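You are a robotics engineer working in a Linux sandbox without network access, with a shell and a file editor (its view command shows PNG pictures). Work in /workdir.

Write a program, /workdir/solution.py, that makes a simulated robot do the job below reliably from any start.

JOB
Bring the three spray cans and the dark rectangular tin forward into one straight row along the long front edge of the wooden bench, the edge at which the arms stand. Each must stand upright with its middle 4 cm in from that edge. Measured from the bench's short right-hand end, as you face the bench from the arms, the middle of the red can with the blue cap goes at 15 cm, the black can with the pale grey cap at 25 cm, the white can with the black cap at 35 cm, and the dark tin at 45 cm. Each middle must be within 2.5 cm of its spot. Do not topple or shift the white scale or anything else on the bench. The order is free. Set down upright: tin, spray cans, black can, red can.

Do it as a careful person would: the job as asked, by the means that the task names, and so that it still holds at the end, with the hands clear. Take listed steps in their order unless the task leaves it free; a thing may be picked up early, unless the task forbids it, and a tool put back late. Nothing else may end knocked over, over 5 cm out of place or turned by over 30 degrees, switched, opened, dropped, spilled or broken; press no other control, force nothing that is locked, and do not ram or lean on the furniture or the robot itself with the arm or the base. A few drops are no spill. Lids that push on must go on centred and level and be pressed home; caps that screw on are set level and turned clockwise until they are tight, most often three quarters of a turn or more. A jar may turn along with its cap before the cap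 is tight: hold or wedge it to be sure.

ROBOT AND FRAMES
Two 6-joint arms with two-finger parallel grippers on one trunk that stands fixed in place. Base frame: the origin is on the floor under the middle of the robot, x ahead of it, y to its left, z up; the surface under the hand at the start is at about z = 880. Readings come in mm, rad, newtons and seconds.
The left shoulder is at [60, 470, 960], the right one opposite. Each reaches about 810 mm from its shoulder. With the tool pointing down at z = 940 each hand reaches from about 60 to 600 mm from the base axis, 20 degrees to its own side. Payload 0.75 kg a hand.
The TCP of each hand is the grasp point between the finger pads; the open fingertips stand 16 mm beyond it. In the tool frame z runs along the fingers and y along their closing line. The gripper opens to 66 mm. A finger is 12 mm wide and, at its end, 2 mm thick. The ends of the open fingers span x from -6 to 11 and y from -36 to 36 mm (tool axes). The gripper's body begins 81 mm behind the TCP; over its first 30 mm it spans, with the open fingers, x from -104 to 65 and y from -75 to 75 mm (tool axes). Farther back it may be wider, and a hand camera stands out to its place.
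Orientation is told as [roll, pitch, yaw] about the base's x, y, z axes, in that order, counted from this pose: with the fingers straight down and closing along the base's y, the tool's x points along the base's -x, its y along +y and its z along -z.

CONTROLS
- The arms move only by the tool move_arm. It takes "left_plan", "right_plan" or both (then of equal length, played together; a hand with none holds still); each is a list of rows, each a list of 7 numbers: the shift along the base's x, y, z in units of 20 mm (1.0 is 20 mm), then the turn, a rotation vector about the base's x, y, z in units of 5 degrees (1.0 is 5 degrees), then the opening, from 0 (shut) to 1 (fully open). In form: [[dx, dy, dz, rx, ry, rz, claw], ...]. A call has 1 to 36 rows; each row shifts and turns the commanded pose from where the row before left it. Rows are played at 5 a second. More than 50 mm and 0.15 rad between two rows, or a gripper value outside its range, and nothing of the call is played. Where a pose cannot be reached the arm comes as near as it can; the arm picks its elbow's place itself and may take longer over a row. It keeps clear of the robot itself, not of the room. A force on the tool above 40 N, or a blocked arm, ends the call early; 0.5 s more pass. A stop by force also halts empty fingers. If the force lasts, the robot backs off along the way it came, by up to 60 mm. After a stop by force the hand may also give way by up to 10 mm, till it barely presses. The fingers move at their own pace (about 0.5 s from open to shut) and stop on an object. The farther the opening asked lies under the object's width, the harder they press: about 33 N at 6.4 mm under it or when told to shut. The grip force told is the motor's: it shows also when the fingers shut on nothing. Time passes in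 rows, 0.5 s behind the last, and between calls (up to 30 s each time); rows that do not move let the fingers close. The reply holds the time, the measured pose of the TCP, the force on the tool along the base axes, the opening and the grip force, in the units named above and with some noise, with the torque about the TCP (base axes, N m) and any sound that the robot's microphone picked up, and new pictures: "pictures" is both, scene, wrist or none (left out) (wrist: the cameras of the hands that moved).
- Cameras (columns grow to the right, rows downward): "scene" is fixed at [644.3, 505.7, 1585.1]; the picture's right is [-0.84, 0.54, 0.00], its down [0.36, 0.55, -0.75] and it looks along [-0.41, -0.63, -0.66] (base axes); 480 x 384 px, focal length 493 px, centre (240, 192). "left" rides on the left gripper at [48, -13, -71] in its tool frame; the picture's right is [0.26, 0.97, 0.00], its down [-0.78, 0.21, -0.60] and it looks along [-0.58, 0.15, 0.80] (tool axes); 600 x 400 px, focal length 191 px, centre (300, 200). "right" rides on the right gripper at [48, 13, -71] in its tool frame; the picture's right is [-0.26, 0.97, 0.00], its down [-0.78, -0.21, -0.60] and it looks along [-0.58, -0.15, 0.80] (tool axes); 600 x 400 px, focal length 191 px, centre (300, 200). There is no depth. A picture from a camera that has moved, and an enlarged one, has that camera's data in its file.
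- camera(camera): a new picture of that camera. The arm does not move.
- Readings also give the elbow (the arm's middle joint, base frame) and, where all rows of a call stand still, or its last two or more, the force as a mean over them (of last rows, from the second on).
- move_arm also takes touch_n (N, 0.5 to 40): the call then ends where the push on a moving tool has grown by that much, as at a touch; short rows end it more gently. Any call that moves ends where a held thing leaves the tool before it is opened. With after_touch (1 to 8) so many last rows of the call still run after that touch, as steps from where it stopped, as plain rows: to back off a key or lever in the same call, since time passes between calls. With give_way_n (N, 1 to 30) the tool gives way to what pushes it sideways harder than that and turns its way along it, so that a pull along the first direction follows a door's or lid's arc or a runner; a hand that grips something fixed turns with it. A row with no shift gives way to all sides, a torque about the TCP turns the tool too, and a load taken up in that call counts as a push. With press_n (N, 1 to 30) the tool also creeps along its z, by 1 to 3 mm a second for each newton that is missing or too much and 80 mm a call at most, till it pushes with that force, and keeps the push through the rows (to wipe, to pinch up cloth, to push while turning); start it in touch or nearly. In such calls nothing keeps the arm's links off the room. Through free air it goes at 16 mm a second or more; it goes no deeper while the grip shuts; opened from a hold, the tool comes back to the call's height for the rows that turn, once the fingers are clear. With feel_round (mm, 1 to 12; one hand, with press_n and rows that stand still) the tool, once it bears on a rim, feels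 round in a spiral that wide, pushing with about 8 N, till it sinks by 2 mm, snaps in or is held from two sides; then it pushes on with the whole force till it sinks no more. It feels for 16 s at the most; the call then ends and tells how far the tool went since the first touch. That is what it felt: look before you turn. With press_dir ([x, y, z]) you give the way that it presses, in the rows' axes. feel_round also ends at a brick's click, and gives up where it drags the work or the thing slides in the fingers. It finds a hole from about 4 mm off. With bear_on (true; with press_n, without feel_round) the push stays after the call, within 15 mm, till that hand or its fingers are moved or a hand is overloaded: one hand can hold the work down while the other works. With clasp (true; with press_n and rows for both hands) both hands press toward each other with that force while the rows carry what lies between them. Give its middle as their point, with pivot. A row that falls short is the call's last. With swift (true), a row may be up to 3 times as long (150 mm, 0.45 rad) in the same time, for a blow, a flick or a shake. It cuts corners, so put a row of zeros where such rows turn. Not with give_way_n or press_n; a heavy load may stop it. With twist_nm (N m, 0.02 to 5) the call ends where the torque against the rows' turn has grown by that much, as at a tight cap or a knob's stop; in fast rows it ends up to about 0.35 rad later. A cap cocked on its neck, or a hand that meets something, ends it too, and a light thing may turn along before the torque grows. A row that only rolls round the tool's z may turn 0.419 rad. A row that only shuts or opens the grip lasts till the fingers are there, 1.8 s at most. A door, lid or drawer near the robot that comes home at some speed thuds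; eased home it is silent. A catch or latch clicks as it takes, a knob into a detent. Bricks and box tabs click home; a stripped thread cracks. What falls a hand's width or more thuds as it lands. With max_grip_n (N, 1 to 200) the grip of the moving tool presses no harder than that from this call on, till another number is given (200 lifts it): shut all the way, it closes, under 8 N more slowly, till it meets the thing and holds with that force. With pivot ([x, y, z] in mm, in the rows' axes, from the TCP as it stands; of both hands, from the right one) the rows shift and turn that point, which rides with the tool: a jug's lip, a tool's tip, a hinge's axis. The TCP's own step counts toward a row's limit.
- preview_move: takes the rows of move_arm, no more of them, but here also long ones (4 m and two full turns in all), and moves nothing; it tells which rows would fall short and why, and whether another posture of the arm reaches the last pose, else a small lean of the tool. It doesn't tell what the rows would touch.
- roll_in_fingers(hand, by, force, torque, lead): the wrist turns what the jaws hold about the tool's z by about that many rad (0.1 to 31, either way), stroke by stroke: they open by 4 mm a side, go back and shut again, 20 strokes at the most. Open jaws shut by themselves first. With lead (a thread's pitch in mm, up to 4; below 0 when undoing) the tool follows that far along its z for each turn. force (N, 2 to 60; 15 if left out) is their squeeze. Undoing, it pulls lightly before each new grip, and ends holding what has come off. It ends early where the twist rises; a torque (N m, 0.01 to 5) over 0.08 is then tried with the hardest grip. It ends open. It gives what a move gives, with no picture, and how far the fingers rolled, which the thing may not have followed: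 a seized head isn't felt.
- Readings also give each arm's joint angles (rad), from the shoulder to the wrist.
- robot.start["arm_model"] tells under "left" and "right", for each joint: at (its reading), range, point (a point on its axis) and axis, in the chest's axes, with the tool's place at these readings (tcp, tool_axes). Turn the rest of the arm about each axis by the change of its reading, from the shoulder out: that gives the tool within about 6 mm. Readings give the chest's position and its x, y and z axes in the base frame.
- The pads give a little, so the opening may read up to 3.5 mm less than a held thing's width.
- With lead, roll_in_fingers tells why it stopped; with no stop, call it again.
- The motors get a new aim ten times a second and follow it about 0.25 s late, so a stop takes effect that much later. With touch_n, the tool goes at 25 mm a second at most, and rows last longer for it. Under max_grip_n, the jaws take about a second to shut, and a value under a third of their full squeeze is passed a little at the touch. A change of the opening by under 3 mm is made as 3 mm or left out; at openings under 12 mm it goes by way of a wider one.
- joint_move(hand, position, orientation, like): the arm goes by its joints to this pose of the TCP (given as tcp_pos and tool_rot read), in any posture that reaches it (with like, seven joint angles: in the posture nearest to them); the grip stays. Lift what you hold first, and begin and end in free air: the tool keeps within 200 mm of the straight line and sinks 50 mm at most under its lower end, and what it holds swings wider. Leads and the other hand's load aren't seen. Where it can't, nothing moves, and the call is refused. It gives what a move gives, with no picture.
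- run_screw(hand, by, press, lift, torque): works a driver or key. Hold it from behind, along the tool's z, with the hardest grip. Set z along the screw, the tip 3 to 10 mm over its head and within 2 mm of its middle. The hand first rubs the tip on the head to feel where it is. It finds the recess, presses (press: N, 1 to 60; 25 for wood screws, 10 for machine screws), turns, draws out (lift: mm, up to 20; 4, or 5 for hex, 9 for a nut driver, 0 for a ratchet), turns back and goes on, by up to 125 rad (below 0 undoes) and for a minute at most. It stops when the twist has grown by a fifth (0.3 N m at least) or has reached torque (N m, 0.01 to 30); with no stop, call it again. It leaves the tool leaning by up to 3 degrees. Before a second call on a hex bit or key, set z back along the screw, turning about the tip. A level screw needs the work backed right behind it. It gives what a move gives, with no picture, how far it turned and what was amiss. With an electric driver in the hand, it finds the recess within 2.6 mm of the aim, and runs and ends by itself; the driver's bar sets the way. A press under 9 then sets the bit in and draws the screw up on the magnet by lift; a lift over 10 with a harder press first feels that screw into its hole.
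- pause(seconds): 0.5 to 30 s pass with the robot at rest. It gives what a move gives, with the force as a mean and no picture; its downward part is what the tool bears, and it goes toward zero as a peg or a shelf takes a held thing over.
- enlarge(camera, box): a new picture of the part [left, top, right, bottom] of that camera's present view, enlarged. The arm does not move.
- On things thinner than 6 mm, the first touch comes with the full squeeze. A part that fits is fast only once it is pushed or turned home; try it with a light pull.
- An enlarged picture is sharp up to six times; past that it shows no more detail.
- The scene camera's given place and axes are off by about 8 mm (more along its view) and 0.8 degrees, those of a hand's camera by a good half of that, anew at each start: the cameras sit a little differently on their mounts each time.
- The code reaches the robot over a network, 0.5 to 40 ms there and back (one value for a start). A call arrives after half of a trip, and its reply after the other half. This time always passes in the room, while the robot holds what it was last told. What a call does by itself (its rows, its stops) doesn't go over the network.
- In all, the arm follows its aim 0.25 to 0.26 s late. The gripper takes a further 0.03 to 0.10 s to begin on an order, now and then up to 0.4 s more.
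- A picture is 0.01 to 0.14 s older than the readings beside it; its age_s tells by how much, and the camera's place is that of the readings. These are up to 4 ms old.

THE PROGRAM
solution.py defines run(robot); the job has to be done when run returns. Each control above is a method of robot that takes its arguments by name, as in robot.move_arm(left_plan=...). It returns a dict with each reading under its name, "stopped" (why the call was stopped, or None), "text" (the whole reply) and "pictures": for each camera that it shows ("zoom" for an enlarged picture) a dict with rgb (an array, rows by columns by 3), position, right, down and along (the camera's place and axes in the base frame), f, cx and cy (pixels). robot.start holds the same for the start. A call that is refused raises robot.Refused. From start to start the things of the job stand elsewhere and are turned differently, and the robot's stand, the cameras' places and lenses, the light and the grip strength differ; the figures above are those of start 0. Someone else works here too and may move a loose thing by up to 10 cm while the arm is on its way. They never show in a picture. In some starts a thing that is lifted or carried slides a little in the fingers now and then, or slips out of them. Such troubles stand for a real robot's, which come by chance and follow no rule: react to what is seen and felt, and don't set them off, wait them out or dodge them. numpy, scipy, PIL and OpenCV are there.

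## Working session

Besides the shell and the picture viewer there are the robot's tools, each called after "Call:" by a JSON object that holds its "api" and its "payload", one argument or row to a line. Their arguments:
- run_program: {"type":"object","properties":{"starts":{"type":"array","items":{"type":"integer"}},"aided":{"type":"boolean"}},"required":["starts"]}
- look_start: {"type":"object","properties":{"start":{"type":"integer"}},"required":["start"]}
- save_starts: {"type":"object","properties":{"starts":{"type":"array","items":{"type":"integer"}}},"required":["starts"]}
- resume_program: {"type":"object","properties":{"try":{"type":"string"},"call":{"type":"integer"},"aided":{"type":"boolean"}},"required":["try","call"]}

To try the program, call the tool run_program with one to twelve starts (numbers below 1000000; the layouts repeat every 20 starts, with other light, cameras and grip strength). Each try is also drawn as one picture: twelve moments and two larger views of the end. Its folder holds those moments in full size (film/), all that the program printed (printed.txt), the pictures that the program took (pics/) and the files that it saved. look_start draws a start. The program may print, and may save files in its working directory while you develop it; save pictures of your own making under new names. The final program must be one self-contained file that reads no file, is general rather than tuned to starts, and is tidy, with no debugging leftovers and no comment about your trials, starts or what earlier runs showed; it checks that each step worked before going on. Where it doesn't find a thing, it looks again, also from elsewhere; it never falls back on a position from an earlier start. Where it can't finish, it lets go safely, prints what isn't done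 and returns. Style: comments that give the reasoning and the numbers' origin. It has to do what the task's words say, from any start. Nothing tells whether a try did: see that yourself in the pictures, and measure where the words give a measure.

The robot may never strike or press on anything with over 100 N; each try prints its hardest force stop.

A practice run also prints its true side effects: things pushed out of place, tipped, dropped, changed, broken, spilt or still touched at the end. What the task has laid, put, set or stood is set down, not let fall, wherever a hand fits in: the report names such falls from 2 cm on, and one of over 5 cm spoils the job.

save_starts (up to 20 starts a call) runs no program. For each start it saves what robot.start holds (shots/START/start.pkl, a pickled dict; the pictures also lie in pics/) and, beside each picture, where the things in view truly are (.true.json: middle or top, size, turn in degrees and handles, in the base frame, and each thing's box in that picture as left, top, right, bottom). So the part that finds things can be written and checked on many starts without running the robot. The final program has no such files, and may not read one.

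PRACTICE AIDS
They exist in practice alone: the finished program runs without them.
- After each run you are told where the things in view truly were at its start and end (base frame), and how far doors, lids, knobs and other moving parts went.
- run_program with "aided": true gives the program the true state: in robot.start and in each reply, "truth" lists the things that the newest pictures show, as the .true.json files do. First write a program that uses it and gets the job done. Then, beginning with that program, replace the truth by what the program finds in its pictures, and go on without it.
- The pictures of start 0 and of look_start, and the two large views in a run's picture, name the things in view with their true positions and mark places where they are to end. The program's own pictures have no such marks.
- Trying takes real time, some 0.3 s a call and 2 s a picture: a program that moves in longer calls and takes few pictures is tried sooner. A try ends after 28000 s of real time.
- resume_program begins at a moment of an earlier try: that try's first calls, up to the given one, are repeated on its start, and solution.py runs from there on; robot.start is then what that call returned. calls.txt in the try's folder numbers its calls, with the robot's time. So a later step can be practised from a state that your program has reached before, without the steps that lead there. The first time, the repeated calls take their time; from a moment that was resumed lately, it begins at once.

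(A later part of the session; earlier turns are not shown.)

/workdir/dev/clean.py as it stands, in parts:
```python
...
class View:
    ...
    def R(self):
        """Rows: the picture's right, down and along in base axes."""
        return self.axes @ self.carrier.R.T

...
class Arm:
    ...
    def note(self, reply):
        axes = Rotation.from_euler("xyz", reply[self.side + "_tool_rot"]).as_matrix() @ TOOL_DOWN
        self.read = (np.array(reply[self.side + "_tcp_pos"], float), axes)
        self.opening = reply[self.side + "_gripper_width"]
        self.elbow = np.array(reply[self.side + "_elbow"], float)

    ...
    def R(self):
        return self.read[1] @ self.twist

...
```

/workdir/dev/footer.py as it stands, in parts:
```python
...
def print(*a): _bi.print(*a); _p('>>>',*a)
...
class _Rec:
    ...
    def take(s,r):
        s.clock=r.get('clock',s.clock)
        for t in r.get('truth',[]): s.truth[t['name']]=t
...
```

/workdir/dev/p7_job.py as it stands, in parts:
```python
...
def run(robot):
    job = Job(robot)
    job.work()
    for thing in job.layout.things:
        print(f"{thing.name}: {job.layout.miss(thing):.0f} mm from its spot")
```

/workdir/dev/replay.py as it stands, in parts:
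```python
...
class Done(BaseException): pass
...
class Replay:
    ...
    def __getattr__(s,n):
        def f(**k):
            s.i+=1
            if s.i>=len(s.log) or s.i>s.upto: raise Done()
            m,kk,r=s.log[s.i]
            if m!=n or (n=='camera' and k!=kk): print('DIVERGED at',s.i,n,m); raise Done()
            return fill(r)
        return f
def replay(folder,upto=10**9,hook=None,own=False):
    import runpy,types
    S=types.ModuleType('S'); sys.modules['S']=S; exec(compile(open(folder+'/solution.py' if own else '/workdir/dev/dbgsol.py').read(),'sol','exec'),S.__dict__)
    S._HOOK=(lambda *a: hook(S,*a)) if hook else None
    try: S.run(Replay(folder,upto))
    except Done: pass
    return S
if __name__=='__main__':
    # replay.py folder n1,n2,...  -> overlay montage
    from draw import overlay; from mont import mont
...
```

View /workdir/pics/replay.png

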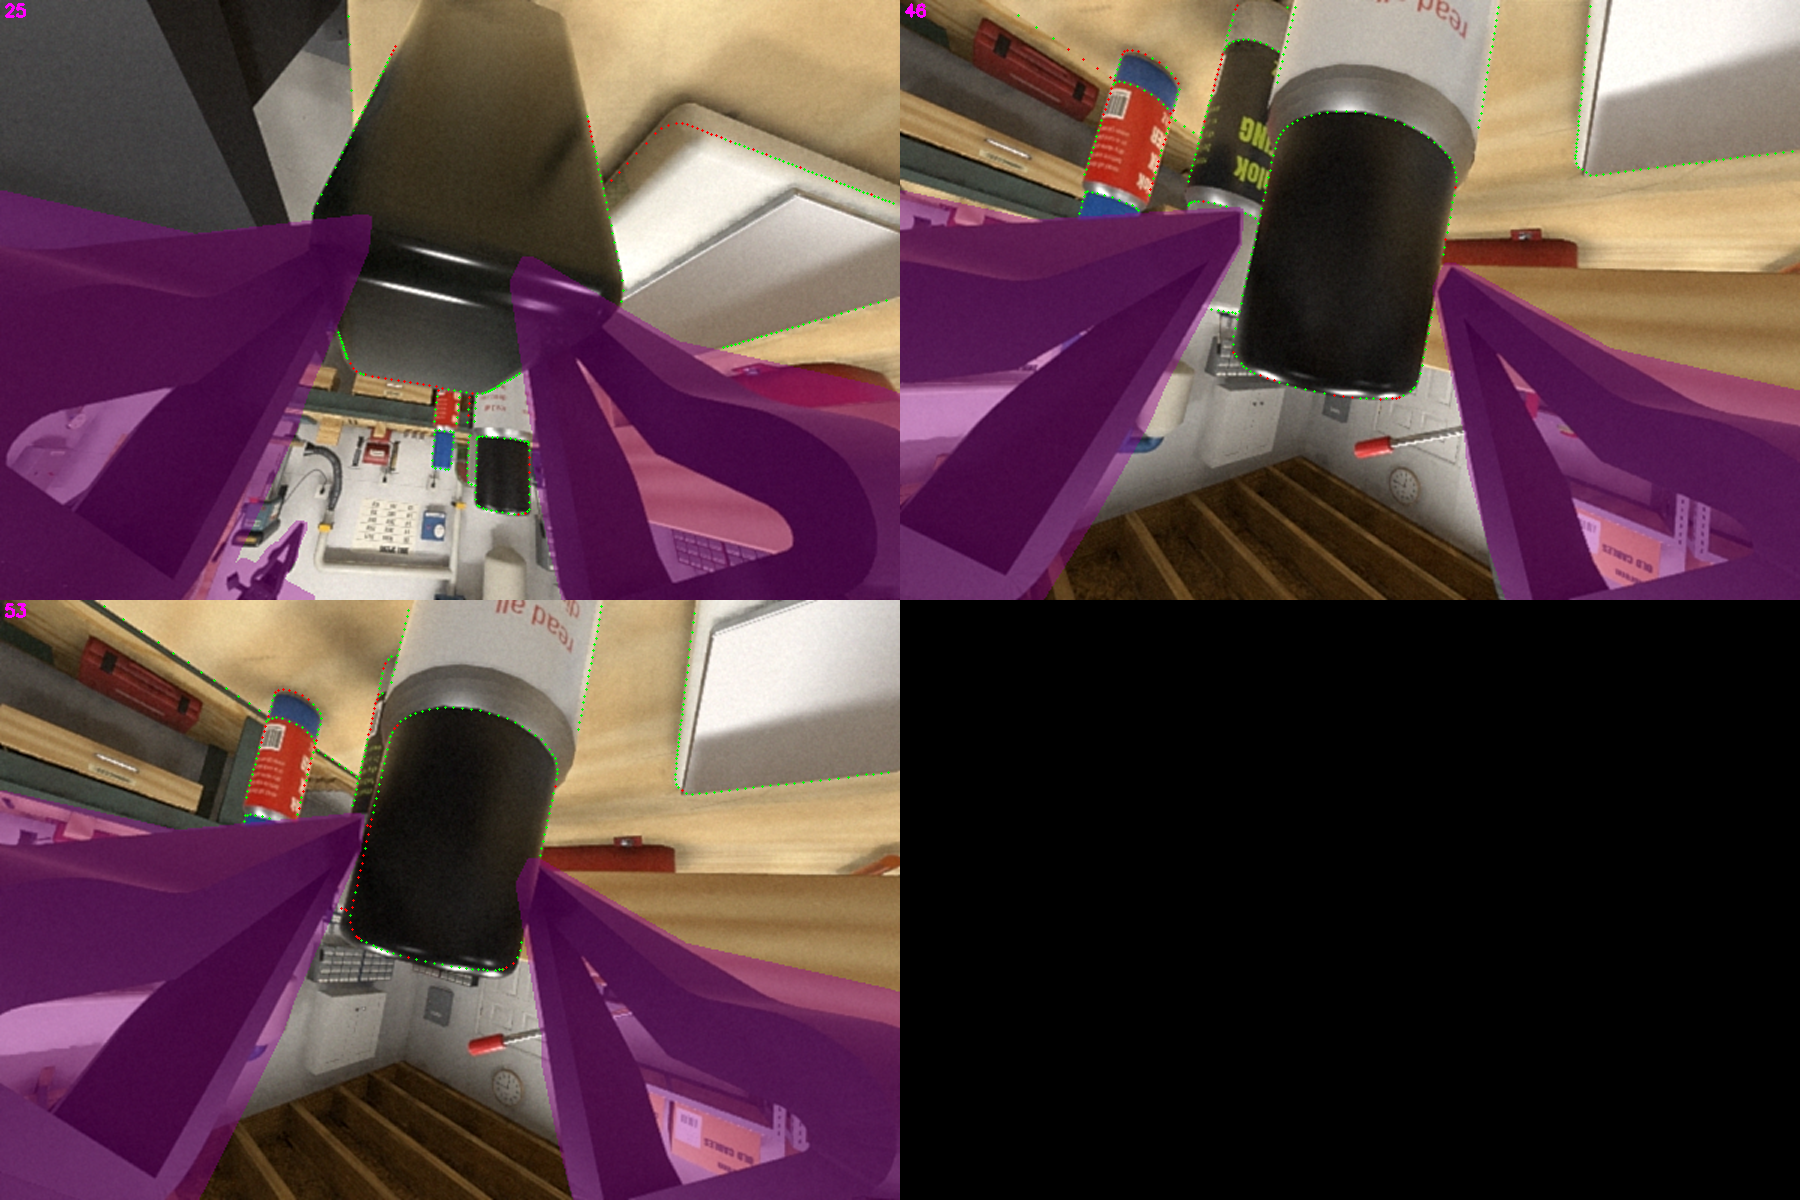

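```bash
cd /workdir/dev; python - <<'EOF'
s=open('replay.py').read()
s=s.replace("""            if m!=n or (n=='camera' and k!=kk): print('DIVERGED at',s.i,n,m); raise Done()
""","""            if n=='move_arm' and m!=n:
                s.i-=1; s.S._R.log.pop(); return [e[2] for e in s.log[:s.i+1] if e[0]==n][-1]
            while n=='camera' and m=='move_arm':
                for a in s.arms: a.note(r)
                s.S._R.log.append(None); s.S._R.take(r); s.i+=1
                if s.i>=len(s.log): raise Done()
                m,kk,r=s.log[s.i]
            if m!=n or (n=='camera' and k!=kk): print('DIVERGED at',s.i,n,m); raise Done()
""")
s=s.replace("    try: S.run(Replay(folder,upto))","""    R=Replay(folder,upto); R.S=S; R.arms=[]; init=S.Arm.__init__
    def init2(a,*x): init(a,*x); R.arms.append(a)
    S.Arm.__init__=init2
    try: S.run(R)""")
open('replay.py','w').write(s)
EOF
python replay.py ../runs/007_start7 66,74,71
```

```text
Looking again: the black can is not where it was.
Looking again: the black can is not where it was.
 LOOK#66 1v b0.45 red 0.86[2,0,0] bla 0.53[2,1,0] whi 0.00[1,1,0] tin 0.00[0,2,0] sca 0.59[-1,2,1] drift [1,-1,0,1,0,-1] 0.4s
 LOOK#71 3v b0.91 red 0.72[2,-1,0] bla 0.71[2,0,0] whi 0.83[0,2,0] tin 0.68[-1,4,0] sca 0.69[1,3,1] drift [-1,2,-2,0,1,1] [-4,-2,0,-2,1,-5] 2.0s
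 LOOK#74 1v b0.48 red 0.83[2,0,0] bla 0.52[2,1,0] whi 0.00[0,2,0] tin 0.00[-1,4,0] sca 0.57[0,2,1] drift [1,-1,1,1,0,-1] 0.4s
```

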